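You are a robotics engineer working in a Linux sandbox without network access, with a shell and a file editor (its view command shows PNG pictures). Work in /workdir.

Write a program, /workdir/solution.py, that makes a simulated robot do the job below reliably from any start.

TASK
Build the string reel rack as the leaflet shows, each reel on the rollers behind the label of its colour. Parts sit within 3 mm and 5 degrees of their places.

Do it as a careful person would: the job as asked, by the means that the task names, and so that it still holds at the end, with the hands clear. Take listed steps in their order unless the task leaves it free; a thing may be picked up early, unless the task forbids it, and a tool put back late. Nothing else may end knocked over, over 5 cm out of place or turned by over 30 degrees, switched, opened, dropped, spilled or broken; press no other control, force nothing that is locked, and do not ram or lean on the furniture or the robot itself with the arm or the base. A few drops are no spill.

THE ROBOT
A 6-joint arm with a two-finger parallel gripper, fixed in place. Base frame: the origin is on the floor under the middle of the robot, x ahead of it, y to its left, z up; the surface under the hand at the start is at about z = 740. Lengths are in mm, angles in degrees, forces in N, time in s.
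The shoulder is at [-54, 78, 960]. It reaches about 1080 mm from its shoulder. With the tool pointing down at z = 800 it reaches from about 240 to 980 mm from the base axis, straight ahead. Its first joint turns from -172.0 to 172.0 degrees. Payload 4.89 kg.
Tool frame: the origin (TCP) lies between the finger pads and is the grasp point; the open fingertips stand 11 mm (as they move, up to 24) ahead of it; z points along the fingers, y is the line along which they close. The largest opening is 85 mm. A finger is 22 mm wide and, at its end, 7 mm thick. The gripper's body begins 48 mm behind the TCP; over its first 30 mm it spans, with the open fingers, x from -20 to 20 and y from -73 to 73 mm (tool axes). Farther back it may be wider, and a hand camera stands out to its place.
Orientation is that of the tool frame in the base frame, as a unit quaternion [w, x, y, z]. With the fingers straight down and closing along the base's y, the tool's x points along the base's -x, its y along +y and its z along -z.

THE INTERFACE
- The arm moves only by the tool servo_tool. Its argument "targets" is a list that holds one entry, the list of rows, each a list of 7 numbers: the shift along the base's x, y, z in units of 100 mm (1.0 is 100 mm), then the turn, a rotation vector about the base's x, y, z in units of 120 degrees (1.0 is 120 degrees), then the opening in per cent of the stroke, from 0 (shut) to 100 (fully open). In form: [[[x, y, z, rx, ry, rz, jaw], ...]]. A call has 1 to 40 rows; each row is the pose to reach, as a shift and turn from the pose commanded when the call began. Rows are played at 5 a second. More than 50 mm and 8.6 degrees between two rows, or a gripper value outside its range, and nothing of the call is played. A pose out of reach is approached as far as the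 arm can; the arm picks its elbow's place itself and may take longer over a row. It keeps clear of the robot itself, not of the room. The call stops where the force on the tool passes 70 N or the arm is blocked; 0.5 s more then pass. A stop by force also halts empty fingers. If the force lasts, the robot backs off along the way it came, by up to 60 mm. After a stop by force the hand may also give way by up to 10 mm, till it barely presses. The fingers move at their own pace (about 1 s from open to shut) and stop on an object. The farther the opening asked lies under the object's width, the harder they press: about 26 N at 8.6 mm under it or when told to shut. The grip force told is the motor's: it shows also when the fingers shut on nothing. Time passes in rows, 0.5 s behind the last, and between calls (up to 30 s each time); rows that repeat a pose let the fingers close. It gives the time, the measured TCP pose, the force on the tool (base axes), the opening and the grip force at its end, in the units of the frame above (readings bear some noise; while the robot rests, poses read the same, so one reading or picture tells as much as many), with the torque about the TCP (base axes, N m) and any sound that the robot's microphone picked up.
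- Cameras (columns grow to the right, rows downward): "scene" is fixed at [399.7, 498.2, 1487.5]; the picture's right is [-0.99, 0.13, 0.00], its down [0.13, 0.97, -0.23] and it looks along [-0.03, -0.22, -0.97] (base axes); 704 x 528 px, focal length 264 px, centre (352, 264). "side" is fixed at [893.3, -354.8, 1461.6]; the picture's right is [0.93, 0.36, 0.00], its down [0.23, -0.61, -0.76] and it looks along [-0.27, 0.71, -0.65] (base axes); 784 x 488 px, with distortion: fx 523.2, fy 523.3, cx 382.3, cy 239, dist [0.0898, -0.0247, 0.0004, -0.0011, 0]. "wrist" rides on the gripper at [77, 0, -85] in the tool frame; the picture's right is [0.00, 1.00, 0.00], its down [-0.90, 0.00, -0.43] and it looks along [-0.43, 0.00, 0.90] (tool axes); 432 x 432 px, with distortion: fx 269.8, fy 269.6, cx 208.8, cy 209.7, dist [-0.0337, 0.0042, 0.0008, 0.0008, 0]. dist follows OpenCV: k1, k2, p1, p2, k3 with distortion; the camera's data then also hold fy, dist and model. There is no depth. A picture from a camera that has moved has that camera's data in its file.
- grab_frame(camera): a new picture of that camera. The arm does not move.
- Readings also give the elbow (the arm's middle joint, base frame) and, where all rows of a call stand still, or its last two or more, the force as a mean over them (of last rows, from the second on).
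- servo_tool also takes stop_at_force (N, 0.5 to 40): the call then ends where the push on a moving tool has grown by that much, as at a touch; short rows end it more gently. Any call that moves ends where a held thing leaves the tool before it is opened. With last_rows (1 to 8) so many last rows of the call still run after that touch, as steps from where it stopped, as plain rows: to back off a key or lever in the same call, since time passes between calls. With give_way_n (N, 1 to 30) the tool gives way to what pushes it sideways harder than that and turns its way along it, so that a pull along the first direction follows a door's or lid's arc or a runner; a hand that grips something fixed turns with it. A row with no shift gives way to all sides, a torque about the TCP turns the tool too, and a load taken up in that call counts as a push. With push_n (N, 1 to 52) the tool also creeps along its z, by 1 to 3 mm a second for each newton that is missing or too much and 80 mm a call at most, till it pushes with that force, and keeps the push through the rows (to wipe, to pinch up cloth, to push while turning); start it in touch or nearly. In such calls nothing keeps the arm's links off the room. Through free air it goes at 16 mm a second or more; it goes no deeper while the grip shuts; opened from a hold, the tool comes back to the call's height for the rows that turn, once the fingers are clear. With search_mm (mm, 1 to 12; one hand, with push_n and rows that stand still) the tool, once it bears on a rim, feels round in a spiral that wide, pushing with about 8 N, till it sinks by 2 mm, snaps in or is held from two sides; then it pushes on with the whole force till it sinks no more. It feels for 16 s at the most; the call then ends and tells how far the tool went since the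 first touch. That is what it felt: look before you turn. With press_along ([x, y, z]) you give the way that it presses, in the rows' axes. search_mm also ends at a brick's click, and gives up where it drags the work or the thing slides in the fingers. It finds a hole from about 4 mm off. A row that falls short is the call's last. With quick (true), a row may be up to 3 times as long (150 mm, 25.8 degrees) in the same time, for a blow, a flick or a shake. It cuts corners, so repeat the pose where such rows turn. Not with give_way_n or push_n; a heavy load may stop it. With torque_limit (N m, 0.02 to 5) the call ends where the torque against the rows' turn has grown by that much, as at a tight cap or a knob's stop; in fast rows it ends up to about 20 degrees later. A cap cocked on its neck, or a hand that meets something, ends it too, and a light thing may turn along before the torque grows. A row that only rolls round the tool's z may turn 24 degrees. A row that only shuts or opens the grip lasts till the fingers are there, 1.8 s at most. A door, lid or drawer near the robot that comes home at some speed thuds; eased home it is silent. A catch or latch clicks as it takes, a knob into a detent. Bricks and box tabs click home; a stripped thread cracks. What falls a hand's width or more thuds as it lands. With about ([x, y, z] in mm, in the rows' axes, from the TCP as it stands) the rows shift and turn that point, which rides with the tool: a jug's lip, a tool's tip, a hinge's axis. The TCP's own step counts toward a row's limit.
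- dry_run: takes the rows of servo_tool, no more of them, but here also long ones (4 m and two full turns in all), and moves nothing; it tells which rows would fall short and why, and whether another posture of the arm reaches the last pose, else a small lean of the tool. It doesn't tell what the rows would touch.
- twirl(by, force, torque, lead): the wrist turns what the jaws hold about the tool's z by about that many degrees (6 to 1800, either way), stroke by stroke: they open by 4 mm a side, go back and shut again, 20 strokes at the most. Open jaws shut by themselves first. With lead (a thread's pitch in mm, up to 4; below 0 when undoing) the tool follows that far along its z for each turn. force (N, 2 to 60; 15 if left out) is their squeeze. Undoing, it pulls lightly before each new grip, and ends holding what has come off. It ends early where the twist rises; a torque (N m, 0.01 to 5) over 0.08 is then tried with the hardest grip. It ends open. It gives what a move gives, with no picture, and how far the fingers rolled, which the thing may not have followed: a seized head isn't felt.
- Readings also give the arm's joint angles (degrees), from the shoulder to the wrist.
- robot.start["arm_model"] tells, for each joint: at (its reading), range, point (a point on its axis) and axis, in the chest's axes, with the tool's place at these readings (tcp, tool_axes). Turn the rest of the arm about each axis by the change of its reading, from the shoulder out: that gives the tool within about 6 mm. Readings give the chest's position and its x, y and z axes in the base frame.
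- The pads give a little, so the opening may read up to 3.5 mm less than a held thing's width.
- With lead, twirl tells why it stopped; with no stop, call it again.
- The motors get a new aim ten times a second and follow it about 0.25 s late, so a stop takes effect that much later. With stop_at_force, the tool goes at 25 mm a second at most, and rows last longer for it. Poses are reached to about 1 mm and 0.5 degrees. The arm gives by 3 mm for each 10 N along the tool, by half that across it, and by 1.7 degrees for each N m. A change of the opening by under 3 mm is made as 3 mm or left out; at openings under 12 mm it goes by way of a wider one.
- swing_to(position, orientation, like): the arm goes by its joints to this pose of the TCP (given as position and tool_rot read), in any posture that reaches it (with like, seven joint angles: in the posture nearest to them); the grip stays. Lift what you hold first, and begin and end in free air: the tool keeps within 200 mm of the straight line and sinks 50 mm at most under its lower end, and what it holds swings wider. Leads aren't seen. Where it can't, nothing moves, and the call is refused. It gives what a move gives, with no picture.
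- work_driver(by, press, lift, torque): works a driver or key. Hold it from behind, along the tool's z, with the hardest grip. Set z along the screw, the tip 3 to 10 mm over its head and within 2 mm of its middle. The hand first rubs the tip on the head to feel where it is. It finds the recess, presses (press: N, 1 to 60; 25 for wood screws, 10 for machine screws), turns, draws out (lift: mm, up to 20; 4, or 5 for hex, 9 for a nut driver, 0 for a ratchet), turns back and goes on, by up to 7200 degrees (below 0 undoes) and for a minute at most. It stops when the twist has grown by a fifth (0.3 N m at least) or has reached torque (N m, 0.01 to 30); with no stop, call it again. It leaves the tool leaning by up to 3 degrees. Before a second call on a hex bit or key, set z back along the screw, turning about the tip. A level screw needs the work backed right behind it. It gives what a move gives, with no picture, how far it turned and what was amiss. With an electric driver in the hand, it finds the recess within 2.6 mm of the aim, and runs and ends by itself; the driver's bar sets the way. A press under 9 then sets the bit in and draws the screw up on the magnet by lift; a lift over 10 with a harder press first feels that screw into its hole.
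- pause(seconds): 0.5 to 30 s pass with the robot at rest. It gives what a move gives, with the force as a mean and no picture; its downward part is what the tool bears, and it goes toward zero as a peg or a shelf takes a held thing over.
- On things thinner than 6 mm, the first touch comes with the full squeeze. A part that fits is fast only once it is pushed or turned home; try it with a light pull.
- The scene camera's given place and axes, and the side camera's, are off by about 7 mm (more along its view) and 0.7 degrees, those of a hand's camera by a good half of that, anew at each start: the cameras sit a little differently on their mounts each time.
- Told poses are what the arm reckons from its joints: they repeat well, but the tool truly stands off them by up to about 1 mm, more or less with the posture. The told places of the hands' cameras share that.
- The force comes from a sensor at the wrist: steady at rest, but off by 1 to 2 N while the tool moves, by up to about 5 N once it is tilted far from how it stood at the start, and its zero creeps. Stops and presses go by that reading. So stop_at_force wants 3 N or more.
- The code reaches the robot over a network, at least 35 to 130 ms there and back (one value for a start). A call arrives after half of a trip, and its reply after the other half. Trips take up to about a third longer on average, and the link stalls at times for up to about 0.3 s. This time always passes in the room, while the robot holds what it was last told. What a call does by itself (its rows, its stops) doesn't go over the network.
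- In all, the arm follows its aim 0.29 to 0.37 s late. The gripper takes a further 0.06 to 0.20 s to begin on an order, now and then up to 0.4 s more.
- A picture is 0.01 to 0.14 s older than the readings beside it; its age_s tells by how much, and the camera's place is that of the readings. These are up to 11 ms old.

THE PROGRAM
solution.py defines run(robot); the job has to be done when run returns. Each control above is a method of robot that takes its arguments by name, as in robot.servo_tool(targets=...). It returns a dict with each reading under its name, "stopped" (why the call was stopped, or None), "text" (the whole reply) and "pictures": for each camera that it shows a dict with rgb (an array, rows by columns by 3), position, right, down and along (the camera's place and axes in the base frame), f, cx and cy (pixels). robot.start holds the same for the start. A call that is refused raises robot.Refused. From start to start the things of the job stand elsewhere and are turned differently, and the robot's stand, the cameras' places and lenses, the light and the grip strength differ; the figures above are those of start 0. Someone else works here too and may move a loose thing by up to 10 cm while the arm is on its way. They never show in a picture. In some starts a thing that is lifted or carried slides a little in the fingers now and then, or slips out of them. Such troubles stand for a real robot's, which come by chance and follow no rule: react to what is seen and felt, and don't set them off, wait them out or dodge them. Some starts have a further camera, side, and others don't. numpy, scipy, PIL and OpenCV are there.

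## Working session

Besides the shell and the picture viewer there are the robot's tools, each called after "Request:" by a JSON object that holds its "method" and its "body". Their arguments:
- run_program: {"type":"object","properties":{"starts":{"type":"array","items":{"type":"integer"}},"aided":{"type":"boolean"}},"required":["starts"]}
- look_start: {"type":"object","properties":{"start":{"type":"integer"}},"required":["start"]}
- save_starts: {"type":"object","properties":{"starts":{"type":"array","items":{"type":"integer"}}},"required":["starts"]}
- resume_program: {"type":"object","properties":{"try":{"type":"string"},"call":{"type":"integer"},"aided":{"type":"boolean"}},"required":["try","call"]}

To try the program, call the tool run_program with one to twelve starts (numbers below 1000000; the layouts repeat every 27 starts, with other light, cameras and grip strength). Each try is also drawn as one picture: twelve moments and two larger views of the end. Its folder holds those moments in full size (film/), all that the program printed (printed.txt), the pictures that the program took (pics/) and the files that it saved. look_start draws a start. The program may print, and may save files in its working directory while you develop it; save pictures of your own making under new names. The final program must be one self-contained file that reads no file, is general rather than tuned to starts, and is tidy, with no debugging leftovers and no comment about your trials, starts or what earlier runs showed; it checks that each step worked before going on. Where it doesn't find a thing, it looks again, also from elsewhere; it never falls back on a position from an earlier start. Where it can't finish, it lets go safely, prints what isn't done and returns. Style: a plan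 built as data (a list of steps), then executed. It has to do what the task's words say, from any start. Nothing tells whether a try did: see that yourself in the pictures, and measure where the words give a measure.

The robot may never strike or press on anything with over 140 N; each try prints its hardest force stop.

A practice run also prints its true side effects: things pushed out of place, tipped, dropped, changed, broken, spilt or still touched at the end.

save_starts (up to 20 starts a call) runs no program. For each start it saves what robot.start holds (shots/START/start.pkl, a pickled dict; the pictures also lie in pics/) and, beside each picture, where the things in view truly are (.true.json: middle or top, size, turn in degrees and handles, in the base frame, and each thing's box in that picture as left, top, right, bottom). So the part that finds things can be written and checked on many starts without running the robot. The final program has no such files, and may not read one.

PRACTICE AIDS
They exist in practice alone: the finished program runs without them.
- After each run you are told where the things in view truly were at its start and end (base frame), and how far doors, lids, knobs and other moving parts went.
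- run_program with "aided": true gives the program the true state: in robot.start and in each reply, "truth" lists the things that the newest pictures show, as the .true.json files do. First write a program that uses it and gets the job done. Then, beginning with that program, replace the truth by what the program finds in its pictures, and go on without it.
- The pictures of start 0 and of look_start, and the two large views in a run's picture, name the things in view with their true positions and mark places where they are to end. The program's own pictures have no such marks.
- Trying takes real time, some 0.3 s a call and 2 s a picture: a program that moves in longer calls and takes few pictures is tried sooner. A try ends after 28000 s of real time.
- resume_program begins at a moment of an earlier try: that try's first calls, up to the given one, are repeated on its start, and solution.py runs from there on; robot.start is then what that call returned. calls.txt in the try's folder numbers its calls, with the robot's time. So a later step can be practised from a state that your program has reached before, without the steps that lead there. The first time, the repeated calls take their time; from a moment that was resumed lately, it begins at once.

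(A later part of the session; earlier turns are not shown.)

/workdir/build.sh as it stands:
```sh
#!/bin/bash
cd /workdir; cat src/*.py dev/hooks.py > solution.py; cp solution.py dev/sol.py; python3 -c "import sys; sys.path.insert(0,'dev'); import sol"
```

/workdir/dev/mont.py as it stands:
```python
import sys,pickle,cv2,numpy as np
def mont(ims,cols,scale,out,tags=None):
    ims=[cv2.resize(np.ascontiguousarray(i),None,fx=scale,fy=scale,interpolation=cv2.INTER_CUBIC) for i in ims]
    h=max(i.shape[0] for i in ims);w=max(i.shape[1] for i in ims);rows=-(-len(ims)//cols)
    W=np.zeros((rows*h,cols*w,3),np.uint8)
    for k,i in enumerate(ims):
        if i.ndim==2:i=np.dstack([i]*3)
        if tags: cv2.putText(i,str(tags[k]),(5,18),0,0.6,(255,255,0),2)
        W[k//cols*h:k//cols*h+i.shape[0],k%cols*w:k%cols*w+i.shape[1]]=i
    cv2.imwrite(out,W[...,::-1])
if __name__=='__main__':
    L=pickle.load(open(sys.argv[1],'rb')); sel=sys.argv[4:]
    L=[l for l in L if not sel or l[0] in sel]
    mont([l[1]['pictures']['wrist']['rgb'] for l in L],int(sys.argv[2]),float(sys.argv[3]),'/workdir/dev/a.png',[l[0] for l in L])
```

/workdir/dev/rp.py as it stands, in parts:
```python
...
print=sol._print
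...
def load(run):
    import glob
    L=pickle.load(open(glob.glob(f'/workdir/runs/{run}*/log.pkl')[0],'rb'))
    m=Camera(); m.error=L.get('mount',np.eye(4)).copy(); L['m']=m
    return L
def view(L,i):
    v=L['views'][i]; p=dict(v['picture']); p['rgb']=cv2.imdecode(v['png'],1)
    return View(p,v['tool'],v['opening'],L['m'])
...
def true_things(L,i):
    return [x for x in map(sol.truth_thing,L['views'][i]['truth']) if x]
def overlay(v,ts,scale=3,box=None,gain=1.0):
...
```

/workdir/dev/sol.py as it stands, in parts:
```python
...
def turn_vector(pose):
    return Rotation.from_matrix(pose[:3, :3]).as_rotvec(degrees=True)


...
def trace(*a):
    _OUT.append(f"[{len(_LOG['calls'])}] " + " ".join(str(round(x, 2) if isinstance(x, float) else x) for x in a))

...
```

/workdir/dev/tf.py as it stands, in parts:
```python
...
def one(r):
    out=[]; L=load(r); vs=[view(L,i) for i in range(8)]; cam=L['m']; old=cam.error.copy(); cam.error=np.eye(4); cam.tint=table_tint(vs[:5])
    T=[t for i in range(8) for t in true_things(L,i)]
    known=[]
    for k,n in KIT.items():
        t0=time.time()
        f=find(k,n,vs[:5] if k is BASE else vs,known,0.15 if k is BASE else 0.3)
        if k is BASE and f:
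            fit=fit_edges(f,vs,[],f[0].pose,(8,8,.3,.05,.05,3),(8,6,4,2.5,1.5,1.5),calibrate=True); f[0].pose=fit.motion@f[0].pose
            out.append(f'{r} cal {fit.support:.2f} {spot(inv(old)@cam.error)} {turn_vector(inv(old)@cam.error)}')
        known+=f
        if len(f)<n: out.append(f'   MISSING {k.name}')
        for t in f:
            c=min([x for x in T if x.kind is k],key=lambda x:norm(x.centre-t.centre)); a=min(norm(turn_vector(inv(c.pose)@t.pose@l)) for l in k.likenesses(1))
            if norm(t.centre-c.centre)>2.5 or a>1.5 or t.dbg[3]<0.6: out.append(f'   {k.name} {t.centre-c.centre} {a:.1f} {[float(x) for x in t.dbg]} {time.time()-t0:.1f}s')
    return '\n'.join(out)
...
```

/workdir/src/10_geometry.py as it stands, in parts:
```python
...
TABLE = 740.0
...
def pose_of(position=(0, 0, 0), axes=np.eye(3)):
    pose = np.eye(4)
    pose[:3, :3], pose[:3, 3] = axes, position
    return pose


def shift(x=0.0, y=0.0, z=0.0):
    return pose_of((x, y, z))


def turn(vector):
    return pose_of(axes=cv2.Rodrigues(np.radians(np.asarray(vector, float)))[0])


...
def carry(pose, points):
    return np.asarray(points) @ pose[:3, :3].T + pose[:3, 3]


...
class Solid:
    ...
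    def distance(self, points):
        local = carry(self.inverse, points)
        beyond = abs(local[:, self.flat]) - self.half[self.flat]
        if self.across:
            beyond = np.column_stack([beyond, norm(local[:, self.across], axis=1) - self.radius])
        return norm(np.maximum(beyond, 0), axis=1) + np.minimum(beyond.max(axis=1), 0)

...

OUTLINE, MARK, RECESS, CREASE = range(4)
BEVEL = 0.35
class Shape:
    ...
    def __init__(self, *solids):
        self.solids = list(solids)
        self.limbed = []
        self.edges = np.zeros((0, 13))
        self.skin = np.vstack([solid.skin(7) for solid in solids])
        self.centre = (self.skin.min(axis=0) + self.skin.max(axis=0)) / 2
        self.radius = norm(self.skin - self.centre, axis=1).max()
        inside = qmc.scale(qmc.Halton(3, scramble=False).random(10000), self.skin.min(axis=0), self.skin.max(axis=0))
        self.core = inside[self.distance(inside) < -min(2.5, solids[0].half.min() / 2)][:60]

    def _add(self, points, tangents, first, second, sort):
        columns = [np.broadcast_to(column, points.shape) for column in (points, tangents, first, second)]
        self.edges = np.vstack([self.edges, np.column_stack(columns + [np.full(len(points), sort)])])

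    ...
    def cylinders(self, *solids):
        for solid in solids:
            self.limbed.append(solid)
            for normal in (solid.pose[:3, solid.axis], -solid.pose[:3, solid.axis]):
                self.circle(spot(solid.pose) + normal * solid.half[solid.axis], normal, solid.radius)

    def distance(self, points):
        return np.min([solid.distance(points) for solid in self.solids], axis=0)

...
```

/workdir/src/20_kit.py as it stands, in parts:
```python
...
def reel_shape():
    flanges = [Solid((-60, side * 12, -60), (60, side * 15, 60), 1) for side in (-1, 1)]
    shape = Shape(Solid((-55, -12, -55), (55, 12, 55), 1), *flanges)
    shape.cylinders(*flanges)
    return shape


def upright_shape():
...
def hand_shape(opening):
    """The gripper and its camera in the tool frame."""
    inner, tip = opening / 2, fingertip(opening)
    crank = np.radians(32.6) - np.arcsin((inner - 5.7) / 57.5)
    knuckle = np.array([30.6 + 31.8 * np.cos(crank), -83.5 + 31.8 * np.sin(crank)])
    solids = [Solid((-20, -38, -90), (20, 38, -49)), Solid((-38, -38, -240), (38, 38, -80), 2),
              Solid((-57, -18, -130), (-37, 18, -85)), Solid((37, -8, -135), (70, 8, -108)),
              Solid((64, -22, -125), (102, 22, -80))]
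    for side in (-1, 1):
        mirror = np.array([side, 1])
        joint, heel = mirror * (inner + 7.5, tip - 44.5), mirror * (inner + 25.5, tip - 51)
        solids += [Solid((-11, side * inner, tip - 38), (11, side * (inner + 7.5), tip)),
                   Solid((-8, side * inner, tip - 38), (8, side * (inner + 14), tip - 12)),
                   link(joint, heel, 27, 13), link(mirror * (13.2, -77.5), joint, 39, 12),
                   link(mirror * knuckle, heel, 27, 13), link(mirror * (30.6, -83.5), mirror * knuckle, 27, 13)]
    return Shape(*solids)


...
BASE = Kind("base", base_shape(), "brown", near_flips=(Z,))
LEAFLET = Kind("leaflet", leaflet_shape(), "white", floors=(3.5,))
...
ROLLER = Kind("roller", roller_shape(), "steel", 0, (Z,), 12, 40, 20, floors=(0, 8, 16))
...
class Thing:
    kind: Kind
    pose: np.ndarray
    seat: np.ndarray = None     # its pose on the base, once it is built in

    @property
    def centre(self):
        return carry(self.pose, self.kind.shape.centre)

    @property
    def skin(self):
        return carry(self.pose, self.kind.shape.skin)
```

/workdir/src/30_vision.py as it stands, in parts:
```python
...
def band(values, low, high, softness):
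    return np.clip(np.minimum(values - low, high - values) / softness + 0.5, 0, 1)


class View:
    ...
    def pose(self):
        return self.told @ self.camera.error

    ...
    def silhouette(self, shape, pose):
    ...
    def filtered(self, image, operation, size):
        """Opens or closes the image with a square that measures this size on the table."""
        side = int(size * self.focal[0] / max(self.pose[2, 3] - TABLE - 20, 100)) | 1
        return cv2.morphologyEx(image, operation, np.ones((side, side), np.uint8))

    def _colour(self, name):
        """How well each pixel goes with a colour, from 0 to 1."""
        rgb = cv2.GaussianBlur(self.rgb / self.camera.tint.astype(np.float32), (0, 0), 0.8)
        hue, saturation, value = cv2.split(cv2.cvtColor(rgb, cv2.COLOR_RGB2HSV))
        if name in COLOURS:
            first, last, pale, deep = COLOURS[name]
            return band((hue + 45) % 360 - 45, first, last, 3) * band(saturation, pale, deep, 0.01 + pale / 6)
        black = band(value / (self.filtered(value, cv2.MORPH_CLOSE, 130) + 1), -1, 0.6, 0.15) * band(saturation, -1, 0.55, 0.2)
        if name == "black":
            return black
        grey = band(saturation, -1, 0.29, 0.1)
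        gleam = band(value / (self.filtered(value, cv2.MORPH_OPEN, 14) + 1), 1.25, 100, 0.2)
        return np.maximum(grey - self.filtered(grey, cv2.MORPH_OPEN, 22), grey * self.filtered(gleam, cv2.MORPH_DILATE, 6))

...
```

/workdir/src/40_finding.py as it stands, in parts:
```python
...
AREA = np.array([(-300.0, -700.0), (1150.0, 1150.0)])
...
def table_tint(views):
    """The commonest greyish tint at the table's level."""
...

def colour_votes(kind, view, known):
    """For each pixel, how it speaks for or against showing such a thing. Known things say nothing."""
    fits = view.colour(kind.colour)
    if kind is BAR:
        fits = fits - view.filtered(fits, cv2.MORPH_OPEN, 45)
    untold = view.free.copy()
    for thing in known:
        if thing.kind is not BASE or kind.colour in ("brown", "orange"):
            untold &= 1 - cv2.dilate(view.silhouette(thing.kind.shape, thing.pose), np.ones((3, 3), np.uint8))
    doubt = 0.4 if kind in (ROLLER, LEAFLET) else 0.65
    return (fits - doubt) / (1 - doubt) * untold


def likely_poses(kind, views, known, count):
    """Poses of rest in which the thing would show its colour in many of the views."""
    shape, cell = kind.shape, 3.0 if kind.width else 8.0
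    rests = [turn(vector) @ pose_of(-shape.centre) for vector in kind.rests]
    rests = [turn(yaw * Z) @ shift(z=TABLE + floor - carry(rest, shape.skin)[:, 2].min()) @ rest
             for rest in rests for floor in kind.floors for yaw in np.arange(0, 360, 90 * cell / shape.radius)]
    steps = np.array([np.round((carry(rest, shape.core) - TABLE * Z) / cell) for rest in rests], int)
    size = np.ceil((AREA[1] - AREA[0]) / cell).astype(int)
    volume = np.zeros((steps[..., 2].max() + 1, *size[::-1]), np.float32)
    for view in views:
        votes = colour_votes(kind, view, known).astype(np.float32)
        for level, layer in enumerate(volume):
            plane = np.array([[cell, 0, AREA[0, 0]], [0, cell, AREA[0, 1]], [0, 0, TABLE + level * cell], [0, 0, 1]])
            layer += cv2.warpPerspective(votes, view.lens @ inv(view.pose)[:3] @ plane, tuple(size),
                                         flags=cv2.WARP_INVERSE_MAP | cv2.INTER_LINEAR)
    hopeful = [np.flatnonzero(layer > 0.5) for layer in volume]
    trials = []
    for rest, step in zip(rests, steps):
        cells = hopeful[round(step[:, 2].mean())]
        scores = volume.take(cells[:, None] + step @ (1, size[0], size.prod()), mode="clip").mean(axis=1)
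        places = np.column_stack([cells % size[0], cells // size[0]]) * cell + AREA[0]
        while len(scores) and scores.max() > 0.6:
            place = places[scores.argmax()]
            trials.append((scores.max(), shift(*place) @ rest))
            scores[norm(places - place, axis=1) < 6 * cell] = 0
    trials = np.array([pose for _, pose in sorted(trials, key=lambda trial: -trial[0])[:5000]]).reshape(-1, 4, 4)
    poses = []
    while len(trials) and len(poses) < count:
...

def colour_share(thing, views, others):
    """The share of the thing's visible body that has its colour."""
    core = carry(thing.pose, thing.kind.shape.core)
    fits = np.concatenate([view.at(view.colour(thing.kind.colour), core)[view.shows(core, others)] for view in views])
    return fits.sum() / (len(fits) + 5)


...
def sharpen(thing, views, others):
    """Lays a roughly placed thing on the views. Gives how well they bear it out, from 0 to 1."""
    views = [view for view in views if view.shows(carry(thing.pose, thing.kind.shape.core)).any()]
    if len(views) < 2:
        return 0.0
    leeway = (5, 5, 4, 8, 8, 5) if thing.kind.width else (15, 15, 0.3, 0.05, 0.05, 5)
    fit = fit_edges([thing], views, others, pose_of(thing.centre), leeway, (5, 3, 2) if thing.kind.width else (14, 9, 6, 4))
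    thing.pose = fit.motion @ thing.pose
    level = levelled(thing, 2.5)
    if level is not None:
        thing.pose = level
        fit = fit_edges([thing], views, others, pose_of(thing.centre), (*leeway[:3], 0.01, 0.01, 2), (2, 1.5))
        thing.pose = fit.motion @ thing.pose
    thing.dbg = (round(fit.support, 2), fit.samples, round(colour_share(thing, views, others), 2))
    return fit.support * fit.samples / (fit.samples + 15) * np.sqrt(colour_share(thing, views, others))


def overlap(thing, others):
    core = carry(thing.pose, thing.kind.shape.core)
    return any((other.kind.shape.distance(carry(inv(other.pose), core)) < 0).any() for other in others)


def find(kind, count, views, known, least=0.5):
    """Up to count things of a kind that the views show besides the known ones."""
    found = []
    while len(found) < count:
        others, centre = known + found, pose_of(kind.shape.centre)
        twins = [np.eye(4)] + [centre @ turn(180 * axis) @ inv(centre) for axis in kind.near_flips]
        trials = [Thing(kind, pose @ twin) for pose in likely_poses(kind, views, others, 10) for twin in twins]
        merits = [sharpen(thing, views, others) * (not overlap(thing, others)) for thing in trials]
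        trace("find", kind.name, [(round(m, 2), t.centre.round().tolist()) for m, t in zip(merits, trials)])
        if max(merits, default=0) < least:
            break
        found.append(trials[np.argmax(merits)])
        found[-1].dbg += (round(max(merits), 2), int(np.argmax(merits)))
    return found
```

```bash
cd /workdir && python3 - <<'EOF'
p='src/10_geometry.py'; s=open(p).read()
s=s.replace('''        self.core = inside[self.distance(inside) < -min(2.5, solids[0].half.min() / 2)][:60]
''','''        self.core = spread(inside[self.distance(inside) < -1], 60)
''')
s=s.replace('''OUTLINE, MARK, RECESS, CREASE =''','''def spread(points, count):
    """So many of the points, as far from each other as may be."""
    chosen, gaps = [], norm(points - points.mean(axis=0), axis=1) + 1000
    for _ in range(count):
        chosen.append(points[gaps.argmax()])
        gaps = np.minimum(gaps, norm(points - chosen[-1], axis=1))
    return np.array(chosen)


OUTLINE, MARK, RECESS, CREASE =''')
open(p,'w').write(s)
p='src/20_kit.py'; s=open(p).read()
s=s.replace('''    shape.cylinders(*flanges)
''','''    shape.cylinders(*flanges)
    shape.core = np.array([carry(turn(angle * Y), (0, y, radius)) for angle in range(-72, 73, 8)
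                           for y, radius in ((-13, 58), (0, 54), (13, 58))])
''')
open(p,'w').write(s)
p='src/30_vision.py'; s=open(p).read()
s=s.replace('''            return band((hue + 45) % 360 - 45, first, last, 3) * band(saturation, pale, deep, 0.01 + pale / 6)
''','''            fits = band((hue + 45) % 360 - 45, first, last, 3) * band(saturation, pale, deep, 0.01 + pale / 6)
            if name == "white":
                return self.filtered(cv2.medianBlur(fits * (value > 0.65 * np.percentile(value, 90)), 5), cv2.MORPH_CLOSE, 60)
            return fits
''')
open(p,'w').write(s)
p='src/40_finding.py'; s=open(p).read()
s=s.replace("    return (fits - doubt) / (1 - doubt) * untold","    return cv2.GaussianBlur((fits - doubt) / (1 - doubt) * untold, (0, 0), 1)")
s=s.replace("(15, 15, 0.3, 0.05, 0.05, 5)","(15, 15, 1e-3, 1e-3, 1e-3, 5)").replace("(*leeway[:3], 0.01, 0.01, 2)","(*leeway[:3], 1e-3, 1e-3, 2)")
s=s.replace('''    return fit.support * fit.samples / (fit.samples + 15) * np.sqrt(colour_share(thing, views, others))
''','''    plausible = (not overlap(thing, others)) * (0.85 if thing.pose[2, 2] < -0.7 else 1)
    return plausible * fit.support * fit.samples / (fit.samples + 15) * np.sqrt(colour_share(thing, views, others))
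''')
a=s.index("def find(")
s=s[:a]+'''def best_of(kind, poses, views, others):
    """The thing at whichever of the poses the views bear out best, and how well they do."""
    trials = [Thing(kind, pose) for pose in poses]
    merits = [sharpen(thing, views, others) for thing in trials]
    trace("best of", kind.name, np.round(merits, 2))
    return (trials[np.argmax(merits)], max(merits)) if trials else (None, 0.0)


def find(kind, count, views, known, least=0.5):
    """Up to count things of a kind that the views show besides the known ones."""
    centre = pose_of(kind.shape.centre)
    twins = [np.eye(4)] + [centre @ turn(180 * axis) @ inv(centre) for axis in kind.near_flips]
    nudges = twins + [pose_of(step * axis) for axis in (X, Y, Z) for step in (-6, 6)]
    found = []
    while len(found) < count:
        others = known + found
        thing, merit = best_of(kind, [pose @ twin for pose in likely_poses(kind, views, others, 8) for twin in twins],
                               views, others)
        if 0 < merit < 0.85:
            thing, merit = best_of(kind, [thing.pose @ nudge for nudge in nudges], views, others)
        if merit < least:
            break
        found.append(thing)
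        thing.dbg += (round(merit, 2),)
    return found
'''
open(p,'w').write(s)
EOF
./build.sh; cd dev; sed -i 's/(8,8,.3,.05,.05,3)/(8,8,1e-3,1e-3,1e-3,3)/; s/\[float(x) for x in t.dbg\]/np.array(t.dbg)/' tf.py; time OMP_NUM_THREADS=1 python3 tf.py 008 009 010
```

```text
008_start0 cal 0.99 [-0.05 -0.11 -0.16] [-0.02 -0.02  0.22]
   leaflet [ -40.   -133.38    6.  ] 174.7 [ 0.4  85.    0.83  0.31] 0.8s
   MISSING teal reel
   MISSING purple reel
   orange reel [-1.89  1.17  3.33] 0.3 [  0.72 139.     0.89   0.61] 1.0s
   top bar [0.5  0.02 0.9 ] 65.8 [  0.59 716.     0.95   0.56] 1.4s
   roller [1.16 0.74 2.42] 0.1 [  0.73 668.     0.74   0.61] 3.3s
009_start1 cal 0.92 [ 0.98  3.58 -5.61] [ 0.19 -0.15  0.03]
   base [ 0.66 -0.17  6.  ] 0.3 [   0.93 1622.      0.84    0.85] 2.6s
   leaflet [   5.95 -109.55    0.  ] 169.9 [  0.45 129.     0.88   0.38] 0.7s
   teal reel [1.28 0.02 5.64] 0.4 [  0.76 205.     0.9    0.67] 0.9s
   purple reel [ 0.28 -0.82  6.35] 0.3 [  0.68 365.     0.94   0.64] 1.4s
   MISSING orange reel
   upright [0.94 0.   6.16] 0.5 [  0.88 468.     0.82   0.77] 3.9s
   upright [1.5  0.53 6.21] 0.4 [  0.86 560.     0.74   0.72] 3.9s
   top bar [ 0.43 -0.07  5.41] 2.7 [  0.76 735.     0.92   0.72] 1.7s
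   divider [ 0.5  -0.51  5.65] 0.4 [  0.86 617.     0.94   0.81] 10.0s
   divider [1.59 0.41 5.25] 0.4 [  0.93 321.     0.97   0.87] 10.0s
   divider [ 1.23 -0.29  5.98] 0.2 [  0.88 355.     0.96   0.83] 10.0s
   divider [172.1  114.2   17.91] 180.0 [  0.47 400.     0.81   0.35] 10.0s
   roller [0.36 0.28 5.67] 0.3 [  0.68 624.     0.69   0.56] 2.9s
   roller [0.5  0.02 7.33] 0.4 [  0.7  597.     0.62   0.54] 2.9s
009_start2 cal 0.99 [ 0.07  0.03 -0.26] [-0.01 -0.02  0.01]
   leaflet [-53.99 -46.76  -6.  ] 161.3 [  0.42 200.     0.88   0.37] 1.1s
   teal reel [-0.43  0.88  1.25] 0.3 [  0.66 184.     0.92   0.59] 0.9s
   purple reel [ 0.09 -0.34 -3.16] 0.3 [  0.75 243.     0.95   0.69] 1.0s
   MISSING orange reel
   top bar [ 0.38 -1.51 10.13] 65.9 [  0.59 607.     0.94   0.55] 1.6s
   roller [-1.23 -0.33  0.45] 0.2 [  0.72 497.     0.65   0.57] 2.9s
010_start11 cal 0.92 [ 0.35 -0.08  5.53] [ 0.18  0.05 -0.05]
   base [-1.46  0.42 -6.  ] 0.5 [   0.57 1639.      0.9     0.53] 2.7s
   leaflet [-81.02 -77.28   0.  ] 166.1 [  0.59 116.     0.86   0.48] 0.8s
   teal reel [ 0.46  1.41 -9.92] 0.7 [  0.72 249.     0.95   0.66] 1.1s
   MISSING purple reel
   orange reel [  1.12   1.73 -10.9 ] 0.4 [  0.89 185.     0.82   0.75] 1.0s
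   MISSING upright
   upright [-0.86  0.2  -4.81] 0.5 [  0.91 587.     0.77   0.78] 2.9s
   top bar [-1.45  0.51 -7.05] 23.0 [  0.71 747.     0.86   0.65] 1.8s
   divider [-0.88 -0.79 -4.97] 0.3 [  0.88 430.     0.97   0.84] 9.8s
   divider [-1.22 -0.39 -5.36] 0.0 [  0.88 397.     0.87   0.79] 9.8s
   divider [-0.86 -0.52 -4.62] 0.4 [  0.81 428.     0.92   0.76] 9.8s
   divider [-0.9   0.4  -6.71] 0.1 [  0.77 317.     0.95   0.72] 9.8s
   roller [-0.06 -0.31 -3.28] 0.1 [  0.75 573.     0.72   0.62] 3.4s
   roller [-0.45 -0.11 -4.18] 0.2 [  0.73 630.     0.66   0.58] 3.4s
010_start13 cal 0.97 [-0.86 -2.88  5.14] [-0.12  0.13 -0.01]
   base [-0.86  0.2  -6.  ] 0.1 [   0.97 1483.      0.86    0.89] 2.7s
   leaflet [-88.48 -79.21   0.  ] 179.3 [  0.55 139.     0.9    0.47] 0.9s
   teal reel [-3.01  0.7  -3.85] 0.6 [  0.72 172.     0.89   0.63] 0.9s
   MISSING purple reel
   orange reel [-0.51 -0.29 -6.63] 0.3 [  0.68 187.     0.91   0.6 ] 1.0s
   upright [-1.56 -0.36 -4.58] 0.5 [  0.92 629.     0.83   0.82] 3.9s
   upright [-0.69 -0.38 -5.75] 0.5 [  0.94 395.     0.73   0.78] 3.9s
   top bar [-0.14  0.43 -4.06] 8.4 [  0.9  723.     0.9    0.84] 1.5s
   divider [-0.46  0.06 -5.64] 0.1 [  0.99 431.     0.96   0.94] 11.3s
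   divider [-1.31  0.39 -5.56] 0.0 [  0.86 451.     0.94   0.81] 11.3s
   divider [-0.94  0.22 -5.6 ] 0.4 [  0.86 323.     0.92   0.79] 11.3s
   divider [-1.29  0.18 -4.89] 0.2 [  0.8  586.     0.93   0.76] 11.3s
   roller [-1.1  -0.43 -4.12] 0.1 [  0.71 633.     0.74   0.6 ] 2.9s
   roller [-1.06 -0.25 -4.07] 0.2 [  0.7  616.     0.68   0.56] 2.9s
010_start15 cal 0.97 [ 0.04 -0.   -0.27] [-0.02 -0.01  0.01]
   leaflet [-64.9  -99.41   0.  ] 179.8 [ 0.44 77.    0.88  0.35] 0.7s
   MISSING teal reel
   MISSING purple reel
   orange reel [-1.29 -0.51  1.85] 0.4 [  0.67 168.     0.89   0.58] 1.1s
   top bar [ 0.28 -0.96 -1.53] 62.2 [  0.56 706.     0.96   0.54] 2.0s
   roller [ 0.13 -0.57  2.18] 0.3 [  0.65 737.     0.79   0.57] 3.7s
010_start16 cal 1.00 [-0.03  0.09 -0.18] [ 0.01  0.   -0.01]
   leaflet [ -24.9  -126.89   -0.  ] 175.9 [ 0.55 92.    0.83  0.43] 0.7s
   orange reel [-1.8   0.13  1.93] 0.8 [  0.76 182.     0.87   0.65] 1.0s
   top bar [2.09 2.18 1.61] 45.9 [  0.57 798.     0.91   0.53] 2.1s
   roller [ 0.36 -0.42  0.98] 0.4 [  0.72 596.     0.67   0.58] 3.2s
010_start17 cal 0.93 [ 1.97  0.28 -6.93] [-0.29 -0.17 -0.13]
   base [0.93 0.84 6.  ] 0.2 [   0.99 1169.      0.87    0.91] 2.5s
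   leaflet [  8.43 -44.53   0.  ] 147.4 [  0.45 232.     0.93   0.41] 1.3s
   teal reel [1.34 1.42 6.37] 0.4 [  0.62 185.     0.92   0.55] 1.1s
   purple reel [-0.82  2.4   5.67] 1.0 [  0.65 303.     0.91   0.59] 1.4s
   MISSING orange reel
   upright [-0.79  0.88  7.62] 0.3 [  0.89 552.     0.8    0.78] 4.2s
   upright [-0.    1.02  7.14] 0.5 [  0.82 555.     0.86   0.74] 4.3s
   top bar [-1.92 -1.22  6.16] 19.1 [  0.64 620.     0.89   0.59] 1.7s
   divider [-0.05  0.78  8.65] 0.2 [  0.91 632.     0.95   0.86] 12.4s
   divider [-0.27  0.36  6.97] 149.0 [  0.87 509.     0.97   0.83] 12.4s
   divider [-0.1   1.11  6.42] 0.6 [  0.78 647.     0.88   0.71] 12.4s
   divider [0.38 0.72 7.1 ] 0.1 [  0.75 626.     0.82   0.67] 12.4s
   roller [-0.24  0.26  7.05] 0.6 [  0.53 297.     0.71   0.43] 2.3s
   roller [0.08 0.36 4.74] 0.2 [  0.54 503.     0.63   0.42] 2.3s
010_start23 cal 0.79 [ 0.67 -2.19 -6.8 ] [-0.42  0.09 -0.1 ]
   base [-0.22  0.79  6.  ] 0.5 [   0.62 1644.      0.87    0.57] 3.2s
   MISSING leaflet
   teal reel [0.19 1.24 2.22] 0.4 [  0.84 219.     0.96   0.77] 1.0s
   purple reel [-0.15  0.92  4.6 ] 0.0 [  0.73 299.     0.95   0.67] 1.3s
   orange reel [-2.72  3.23  6.52] 0.1 [  0.7  228.     0.8    0.59] 1.1s
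   upright [-1.52 -0.15  7.79] 0.5 [  0.84 580.     0.85   0.76] 3.8s
   upright [-1.84 -0.24  8.76] 0.4 [  0.85 539.     0.76   0.72] 3.8s
   top bar [-2.19  1.9  -9.18] 84.2 [  0.47 770.     0.87   0.43] 1.5s
   divider [-1.27 -0.37  7.19] 0.1 [  0.85 465.     0.93   0.8 ] 10.4s
   divider [-1.5  -0.55  6.47] 0.5 [  0.84 333.     0.97   0.79] 10.4s
   divider [-0.66 -0.95  8.3 ] 0.6 [  0.9  366.     0.91   0.82] 10.4s
   divider [-0.52 -0.43  7.62] 0.1 [  0.8  559.     0.93   0.75] 10.4s
   roller [-2.5   1.54 -0.36] 0.3 [  0.68 389.     0.65   0.53] 2.0s
   roller [-0.09  0.32  6.54] 0.2 [  0.69 520.     0.61   0.52] 2.0s
010_start24 cal 0.95 [-1.19 -0.27  5.79] [0.23 0.1  0.09]
   base [-1.17 -0.37 -6.  ] 0.1 [   0.98 1151.      0.87    0.9 ] 2.3s
   leaflet [ -6.72 -55.19   0.  ] 179.0 [ 0.4  94.    0.88  0.33] 0.8s
   teal reel [-1.78  0.68 -7.5 ] 0.5 [  0.68 240.     0.95   0.63] 1.0s
   purple reel [ -0.02  -0.94 -10.62] 0.3 [  0.74 300.     0.95   0.69] 1.1s
   orange reel [-1.65  0.29 -4.74] 0.5 [  0.72 148.     0.88   0.62] 1.0s
   upright [ 0.04 -0.44 -4.78] 0.5 [  0.93 586.     0.85   0.84] 3.9s
   upright [-0.72 -0.87 -5.13] 0.3 [  0.96 583.     0.78   0.83] 3.9s
   top bar [-0.33 -0.2  -4.73] 0.2 [  0.86 638.     0.91   0.8 ] 1.8s
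   divider [ 0.07 -1.08 -5.33] 0.1 [  0.95 598.     0.94   0.9 ] 7.1s
   divider [-0.22 -0.63 -5.98] 0.3 [  0.94 423.     0.97   0.9 ] 7.1s
   divider [-0.23 -1.29 -5.66] 0.3 [  0.87 411.     0.97   0.82] 7.1s
   divider [ 0.27 -1.21 -4.36] 0.2 [  0.83 507.     0.97   0.79] 7.1s
   roller [ 0.34  0.51 -3.88] 0.6 [  0.85 350.     0.71   0.69] 1.9s
   roller [ 0.03  0.58 -2.66] 0.2 [  0.76 423.     0.68   0.6 ] 2.0s
010_start26 cal 0.92 [ 0.77 -0.94  5.15] [ 0.1   0.02 -0.08]
   base [-0.64  0.66 -6.  ] 0.3 [   0.87 1300.      0.87    0.8 ] 2.3s
   leaflet [-133.57  -67.28   -6.  ] 166.9 [ 0.43 87.    0.83  0.33] 0.7s
   teal reel [ 0.67  0.85 -7.23] 0.5 [  0.7  185.     0.94   0.62] 0.8s
   MISSING purple reel
   orange reel [-1.37  1.85 -4.63] 0.6 [  0.73 196.     0.89   0.65] 0.9s
   MISSING upright
   top bar [-0.63  0.74 -4.79] 3.1 [  0.76 728.     0.91   0.71] 1.8s
   divider [-1.54  0.72 -5.1 ] 0.0 [  0.97 468.     0.96   0.92] 7.4s
   divider [-0.52  0.9  -5.39] 0.2 [  0.81 624.     0.89   0.75] 7.4s
   divider [-1.14  0.6  -4.41] 0.4 [  0.75 485.     0.93   0.71] 7.4s
   divider [-1.31  0.89 -5.06] 0.4 [  0.83 286.     0.95   0.77] 7.4s
   roller [-0.53  0.43 -4.78] 0.4 [  0.7  702.     0.78   0.61] 2.8s
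   roller [-1.    0.9  -4.89] 0.6 [  0.68 670.     0.72   0.57] 2.8s
010_start3 cal 0.99 [ 0.05  0.11 -0.21] [ 0.01 -0.01 -0.  ]
   MISSING leaflet
   teal reel [-0.35  0.84 -2.55] 0.4 [  0.72 242.     0.95   0.66] 0.9s
   upright [ -0.84  -0.02 -13.67] 180.0 [  0.93 452.     0.75   0.66] 3.7s
   top bar [-2.24 -0.18 -0.75] 13.2 [  0.79 621.     0.86   0.72] 1.6s
   divider [-1.42 -0.12  2.25] 0.0 [  0.77 301.     0.95   0.71] 8.2s
   roller [-1.03  0.97  2.16] 0.2 [  0.75 484.     0.75   0.63] 2.6s
010_start6 cal 0.95 [ 0.05  0.12 -0.45] [ 0.   -0.02  0.  ]
   leaflet [-31.58 -99.36   6.  ] 163.4 [  0.35 219.     0.86   0.3 ] 0.8s
   top bar [ 0.23 -2.57 -2.16] 76.3 [  0.58 738.     0.95   0.56] 1.5s
   MISSING divider
   divider [119.15 -39.95   3.87] 69.8 [  0.33 431.     0.97   0.31] 9.2s
   roller [ 0.35 -0.92  1.01] 0.6 [  0.64 743.     0.7    0.52] 2.5s
   roller [ 0.1  -1.51  0.4 ] 0.4 [  0.61 525.     0.72   0.5 ] 2.5s
010_start7 cal 0.91 [ 0.49 -1.27  5.38] [ 0.11  0.12 -0.09]
   base [-0.76  1.09 -6.  ] 0.5 [   0.85 1178.      0.9     0.8 ] 1.7s
   leaflet [  -6.46 -110.37   -6.  ] 164.0 [  0.37 182.     0.83   0.31] 0.7s
   teal reel [-4.75  3.17 -1.02] 1.2 [  0.59 190.     0.89   0.52] 0.7s
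   purple reel [-0.62  0.62 -5.16] 0.4 [  0.66 387.     0.92   0.61] 1.1s
   MISSING orange reel
   upright [-0.4   0.92 -3.57] 0.5 [  0.92 512.     0.78   0.79] 3.2s
   upright [-0.98  0.47 -4.12] 0.3 [  0.93 570.     0.74   0.78] 3.2s
   top bar [-3.02 -1.83 -3.45] 20.4 [  0.58 714.     0.82   0.51] 1.5s
   divider [-1.12 -0.3  -4.78] 0.3 [  0.92 441.     0.96   0.87] 11.7s
   divider [-0.71  0.55 -4.59] 0.3 [  0.77 597.     0.94   0.72] 11.7s
   divider [-0.73 -0.1  -5.09] 0.4 [  0.71 589.     0.88   0.65] 11.7s
   divider [220.34  52.48  11.19] 28.9 [  0.33 412.     0.94   0.31] 11.7s
   roller [-1.16 -0.02 -4.6 ] 0.3 [  0.62 507.     0.72   0.51] 2.0s
010_start8 cal 0.92 [-1.3   1.28 -6.47] [-0.18 -0.08  0.14]
   base [ 1.22 -0.88  6.  ] 0.4 [   0.6  1415.      0.83    0.54] 2.0s
   leaflet [-116.84  -63.59   -6.  ] 169.1 [ 0.48 97.    0.78  0.37] 0.7s
   teal reel [-1.62  1.27  6.16] 0.4 [  0.61 226.     0.9    0.54] 1.0s
   purple reel [ 1.62 -2.09  1.47] 0.4 [  0.7  250.     0.95   0.65] 0.9s
   orange reel [-2.07 -1.1   8.75] 0.4 [  0.71 198.     0.9    0.63] 0.9s
   MISSING upright
   upright [ 1.66 -1.15  6.81] 0.5 [  0.92 672.     0.84   0.82] 2.5s
   top bar [ 2.72 -0.67  8.07] 6.1 [  0.74 731.     0.91   0.7 ] 2.0s
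   divider [ 1.59 -1.26  6.82] 0.2 [  0.83 723.     0.82   0.73] 9.3s
   divider [ 2.03 -0.95  7.5 ] 0.5 [  0.79 539.     0.92   0.73] 9.3s
   divider [ 2.34 -0.44  7.99] 0.5 [  0.79 391.     0.92   0.73] 9.3s
   divider [ 2.14 -1.09  8.  ] 0.2 [  0.77 273.     0.95   0.71] 9.3s
   roller [0.87 0.15 7.39] 0.6 [  0.76 568.     0.71   0.63] 2.4s
   roller [ 1.64 -0.22  7.53] 0.5 [  0.71 650.     0.68   0.57] 2.4s
real	3m9.672s
user	6m0.326s
sys	0m2.371s
```

```bash
cd /workdir && sed -i 's/for axis in (X, Y, Z) for step in (-6, 6)\]/for axis in (X, Y, Z)[:3 if kind.width else 2] for step in (-6, 6)]/' src/40_finding.py && ./build.sh; cd dev; cat > t.py <<'EOF'
from rp import *
ims=[]
for r in ('010_start11','010_start6'):
    L=load(r); vs=[view(L,i) for i in range(8)]; L['m'].tint=table_tint(vs[:5])
    T=[t for i in range(8) for t in true_things(L,i) if t.kind is LEAFLET][:1]
    for i in (0,1,2,4):
        v=vs[i]; im=overlay(v,T,1); e=v.colour('white')*v.free; im[...,2]=np.maximum(im[...,2],e*200); ims.append(im)
    print([ (carry(p,LEAFLET.shape.centre)-T[0].centre,round(turn_vector(inv(T[0].pose)@p)[2])) for p in likely_poses(LEAFLET,vs,[],8)], sharpen(T[0],vs,[]),T[0].dbg)
mont(ims,4,0.9,'a.png',['']*8)
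EOF
python3 t.py
```

```text
[(array([-49.29, -58.3 ,   0.  ]), -173), (array([-57.29, -58.3 ,   0.  ]), 178), (array([-81.29, -42.3 ,  -0.  ]), 167), (array([-81.29, -66.3 ,   0.  ]), 173), (array([-81.29, -34.3 ,  -0.  ]), 159), (array([-41.29, -42.3 ,   0.  ]), -165), (array([-65.29, -90.3 ,  -0.  ]), 167), (array([-89.29, -26.3 ,   0.  ]), -173)] 0.928587234564844 (np.float64(0.99), 379, np.float32(0.95))
[(array([-91.56, -88.08,   0.  ]), 169), (array([-99.56, -88.08,   0.  ]), 177), (array([-83.56, -80.08,  -0.  ]), 164), (array([-75.56, -64.08,  -0.  ]), 158), (array([ -59.56, -120.08,    0.  ]), 172), (array([-75.56, -96.08,   0.  ]), -174), (array([-107.56,   15.92,    0.  ]), 152), (array([-139.56,  -16.08,   -0.  ]), 166)] 0.9178197873655215 (np.float64(0.99), 372, np.float32(0.94))
```

View /workdir/dev/a.png

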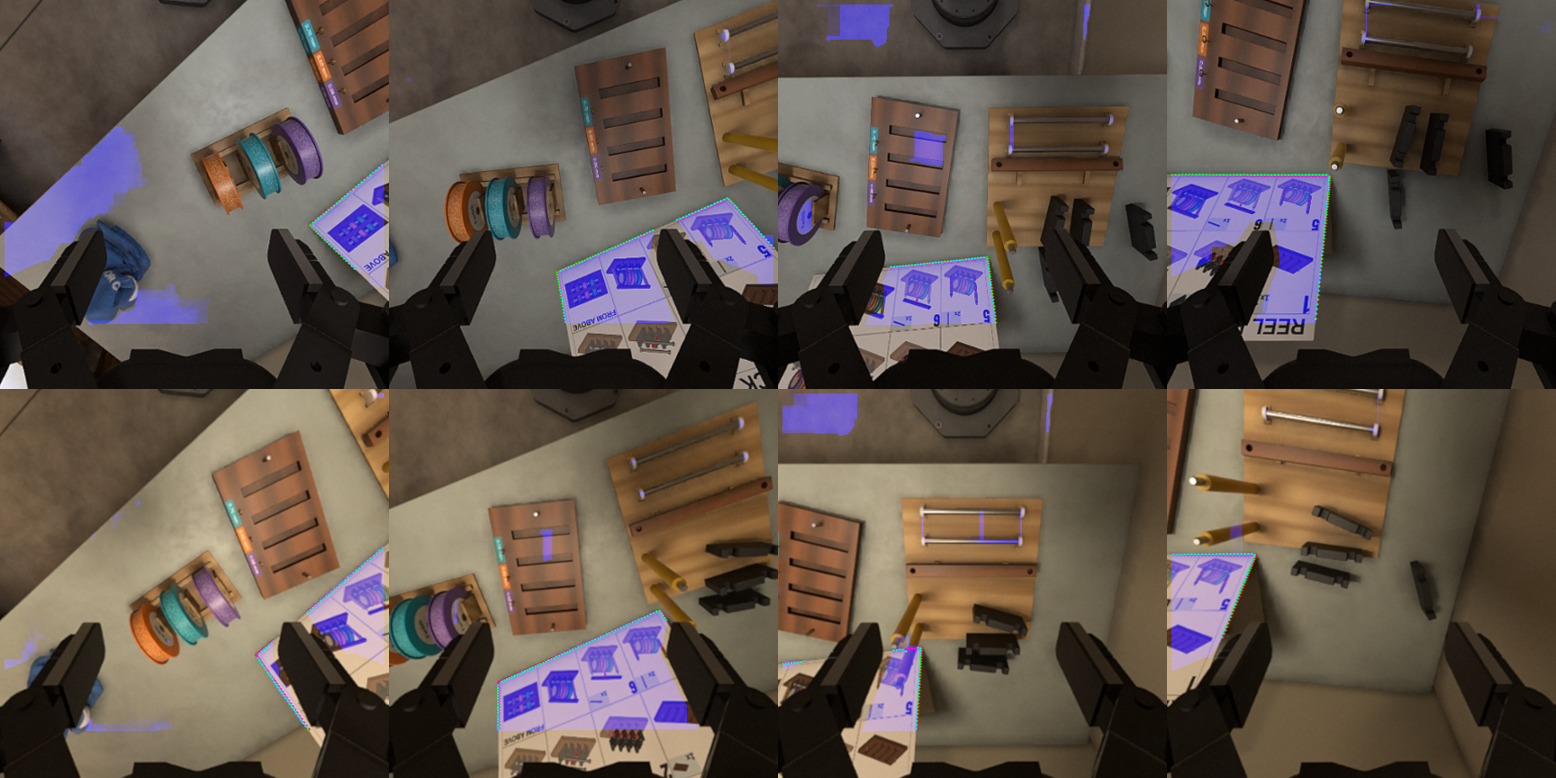

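```bash
cd /workdir && python3 - <<'EOF'
p='src/20_kit.py'; s=open(p).read()
s=s.replace("(20, 38, -49))","(20, 38, -54))")
open(p,'w').write(s)
p='src/10_geometry.py'; s=open(p).read()
s=s.replace('''    def _add(self''','''    @property
    def halo(self):
        """Points a little outside the core."""
        margin = max(8, self.radius / 12)
        points = self.centre + (self.core - self.centre) * (1 + margin / abs(self.core - self.centre).max(axis=0))
        return points[self.distance(points) > margin / 3]

    def _add(self''')
open(p,'w').write(s)
p='src/40_finding.py'; s=open(p).read()
a=s.index("def colour_votes"); b=s.index("def colour_share")
s=s[:a]+'''def colour_votes(kind, view, known):
    """For each pixel, how it speaks for or against showing such a thing, and whether it has a say."""
    say = view.free.copy()
    for thing in known:
        if thing.kind is not BASE or kind.colour in ("brown", "orange"):
            say &= 1 - cv2.dilate(view.silhouette(thing.kind.shape, thing.pose), np.ones((3, 3), np.uint8))
    doubt = 0.4 if kind is ROLLER else 0.6
    return np.dstack([(view.colour(kind.colour) - doubt) / (1 - doubt) * say, say]).astype(np.float32)


def colour_volume(kind, views, known, cell, levels):
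    """The mean vote of the views for each cell of the room over the table, by level, y and x."""
    size = tuple(np.ceil((AREA[1] - AREA[0]) / cell).astype(int))
    votes = [colour_votes(kind, view, known) for view in views]
    layers = []
    for level in range(levels):
        plane = np.array([[cell, 0, AREA[0, 0]], [0, cell, AREA[0, 1]], [0, 0, TABLE + level * cell], [0, 0, 1]])
        total = sum(cv2.warpPerspective(vote, view.lens @ inv(view.pose)[:3] @ plane, size,
                                        flags=cv2.WARP_INVERSE_MAP | cv2.INTER_LINEAR) for view, vote in zip(views, votes))
        layers.append(total[..., 0] / (total[..., 1] + 1))
    return np.array(layers)


def likely_poses(kind, views, known, count):
    """Poses of rest in which the views show the thing's colour within it and none around it."""
    shape, cell = kind.shape, 3.0 if kind.width else 8.0
    probes = np.vstack([shape.core, shape.halo])
    weights = np.where(shape.distance(probes) < 0, 1 / len(shape.core), -0.5 / len(shape.halo)).astype(np.float32)
    rests = [turn(vector) @ pose_of(-shape.centre) for vector in kind.rests]
    rests = [turn(yaw * Z) @ shift(z=TABLE + floor - carry(rest, shape.skin)[:, 2].min()) @ rest
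             for rest in rests for floor in kind.floors for yaw in np.arange(0, 360, 90 * cell / shape.radius)]
    steps = np.array([np.round((carry(rest, probes) - TABLE * Z) / cell) for rest in rests], int)
    steps[..., 2] = np.maximum(steps[..., 2], 0)
    volume = colour_volume(kind, views, known, cell, steps[..., 2].max() + 1)
    hopeful, row = [np.flatnonzero(layer > 0.35) for layer in volume], volume.shape[2]
    trials = []
    for rest, step in zip(rests, steps):
        cells = hopeful[round(step[weights > 0, 2].mean())]
        scores = volume.take(cells[:, None] + step @ (1, row, volume[0].size), mode="clip") @ weights
        places = np.column_stack([cells % row, cells // row]) * cell + AREA[0]
        while len(scores) and scores.max() > 0.3:
            place = places[scores.argmax()]
            trials.append((scores.max(), shift(*place) @ rest))
            scores[norm(places - place, axis=1) < 6 * cell] = 0
    trials = np.array([pose for _, pose in sorted(trials, key=lambda trial: -trial[0])[:5000]]).reshape(-1, 4, 4)
    poses = []
    while len(trials) and len(poses) < count:
        poses.append(trials[0])
        relative = inv(trials[0]) @ trials
        cores = np.einsum("nij,kj->nki", relative[:, :3, :3], shape.core) + relative[:, None, :3, 3]
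        trials = trials[shape.distance(cores.reshape(-1, 3)).reshape(len(trials), -1).max(axis=1) > 3 * cell]
    return poses


'''+s[b:]
open(p,'w').write(s)
EOF
./build.sh; cd dev; sed -i 's/>2.5 or a>1.5 or t.dbg\[3\]<0.6/>4 or a>3 or t.dbg[3]<0.5/; s/ {spot(inv(old)@cam.error)} {turn_vector(inv(old)@cam.error)}//' tf.py; time OMP_NUM_THREADS=1 python3 tf.py 008 009 010
```

```text
008_start0 cal 0.99
009_start1 cal 0.99
   orange reel [-10.76  -9.5  -12.45] 3.0 [  0.53 187.     0.63   0.39] 1.7s
   top bar [ 0.57  0.02 -1.56] 66.6 [  0.55 745.     0.95   0.52] 2.0s
   divider [ 255.7  -662.92   16.3 ] 113.9 [  0.52 197.     0.74   0.42] 14.9s
009_start2 cal 0.99
   orange reel [ 32.24 -11.69 -59.8 ] 86.2 [ 0.49 69.    0.81  0.36] 2.0s
   top bar [2.04 2.85 0.77] 90.0 [  0.53 625.     0.87   0.49] 2.1s
010_start11 cal 0.98
   base [-1.05 -0.27 -0.  ] 0.4 [   0.42 1644.      0.87    0.39] 2.3s
   top bar [0.22 3.92 6.33] 78.9 [  0.47 708.     0.83   0.42] 4.8s
010_start13 cal 0.98
   top bar [0.04 0.49 1.64] 6.1 [  0.89 717.     0.91   0.83] 2.3s
010_start15 cal 0.97
   leaflet [-43.76  31.49   0.  ] 0.1 [  0.69 335.     0.76   0.57] 1.2s
   top bar [ 2.    1.24 -2.01] 86.5 [  0.53 754.     0.95   0.51] 21.0s
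010_start16 cal 1.00
   top bar [2.2  2.22 1.29] 45.9 [  0.57 798.     0.9    0.53] 5.5s
010_start17 cal 0.99
   base [0.14 0.4  0.  ] 0.2 [   0.51 1177.      0.88    0.47] 2.2s
   orange reel [ 27.01  -9.78 -53.05] 77.4 [ 0.45 80.    0.86  0.35] 2.4s
   divider [-0.24 -0.31  1.32] 148.9 [  0.93 503.     0.97   0.89] 15.4s
010_start23 cal 0.99
   base [0.85 0.06 0.  ] 0.4 [   0.5  1686.      0.85    0.46] 2.5s
   purple reel [ 1.26  0.46 -4.02] 0.1 [  0.66 323.     0.96   0.61] 2.9s
   top bar [ 3.29  3.14 -2.17] 84.7 [  0.51 763.     0.9    0.48] 2.7s
010_start24 cal 1.00
   purple reel [ 0.61 -0.26 -5.25] 0.5 [  0.64 327.     0.96   0.6 ] 3.1s
   orange reel [-3.89  1.48  2.93] 0.9 [  0.69 147.     0.85   0.58] 2.7s
   top bar [0.37 0.38 1.71] 8.6 [  0.76 645.     0.91   0.71] 8.4s
010_start26 cal 0.95
   upright [  0.02  -0.01 -14.57] 180.0 [  0.94 510.     0.83   0.71] 9.3s
   top bar [ 2.25  3.01 -9.75] 84.4 [  0.53 745.     0.92   0.5 ] 4.7s
010_start3 cal 0.99
   upright [ -0.85  -0.03 -13.64] 180.0 [  0.93 463.     0.75   0.66] 8.4s
   top bar [-2.64 -0.21 -2.86] 81.0 [  0.57 608.     0.96   0.55] 2.6s
010_start6 cal 0.95
   orange reel [-2.01 -0.49  3.64] 0.2 [  0.56 135.     0.88   0.48] 2.4s
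   upright [  0.55  -1.52 -13.69] 180.0 [  0.93 474.     0.86   0.71] 8.6s
   top bar [ 1.89 -0.94  3.11] 55.3 [  0.57 804.     0.93   0.54] 5.6s
   divider [124.89 -27.77  -2.69] 163.5 [  0.43 409.     0.93   0.34] 14.8s
010_start7 cal 0.97
   orange reel [ 26.97 -10.13 -52.73] 77.1 [ 0.51 85.    0.83  0.39] 2.2s
   top bar [3.4  2.65 1.52] 90.0 [  0.48 783.     0.87   0.44] 3.3s
010_start8 cal 0.99
   teal reel [-3.28  3.54  0.48] 1.0 [  0.65 252.     0.89   0.58] 2.5s
   upright [ -0.01  -0.14 -13.96] 180.0 [  0.92 530.     0.86   0.71] 8.1s
   upright [  0.37  -0.68 -14.  ] 180.0 [  0.93 452.     0.77   0.67] 8.1s
   top bar [-1.26 -1.14 -1.28] 75.3 [  0.54 663.     0.94   0.51] 3.7s
real	5m39.685s
user	10m41.528s
sys	0m4.914s
```

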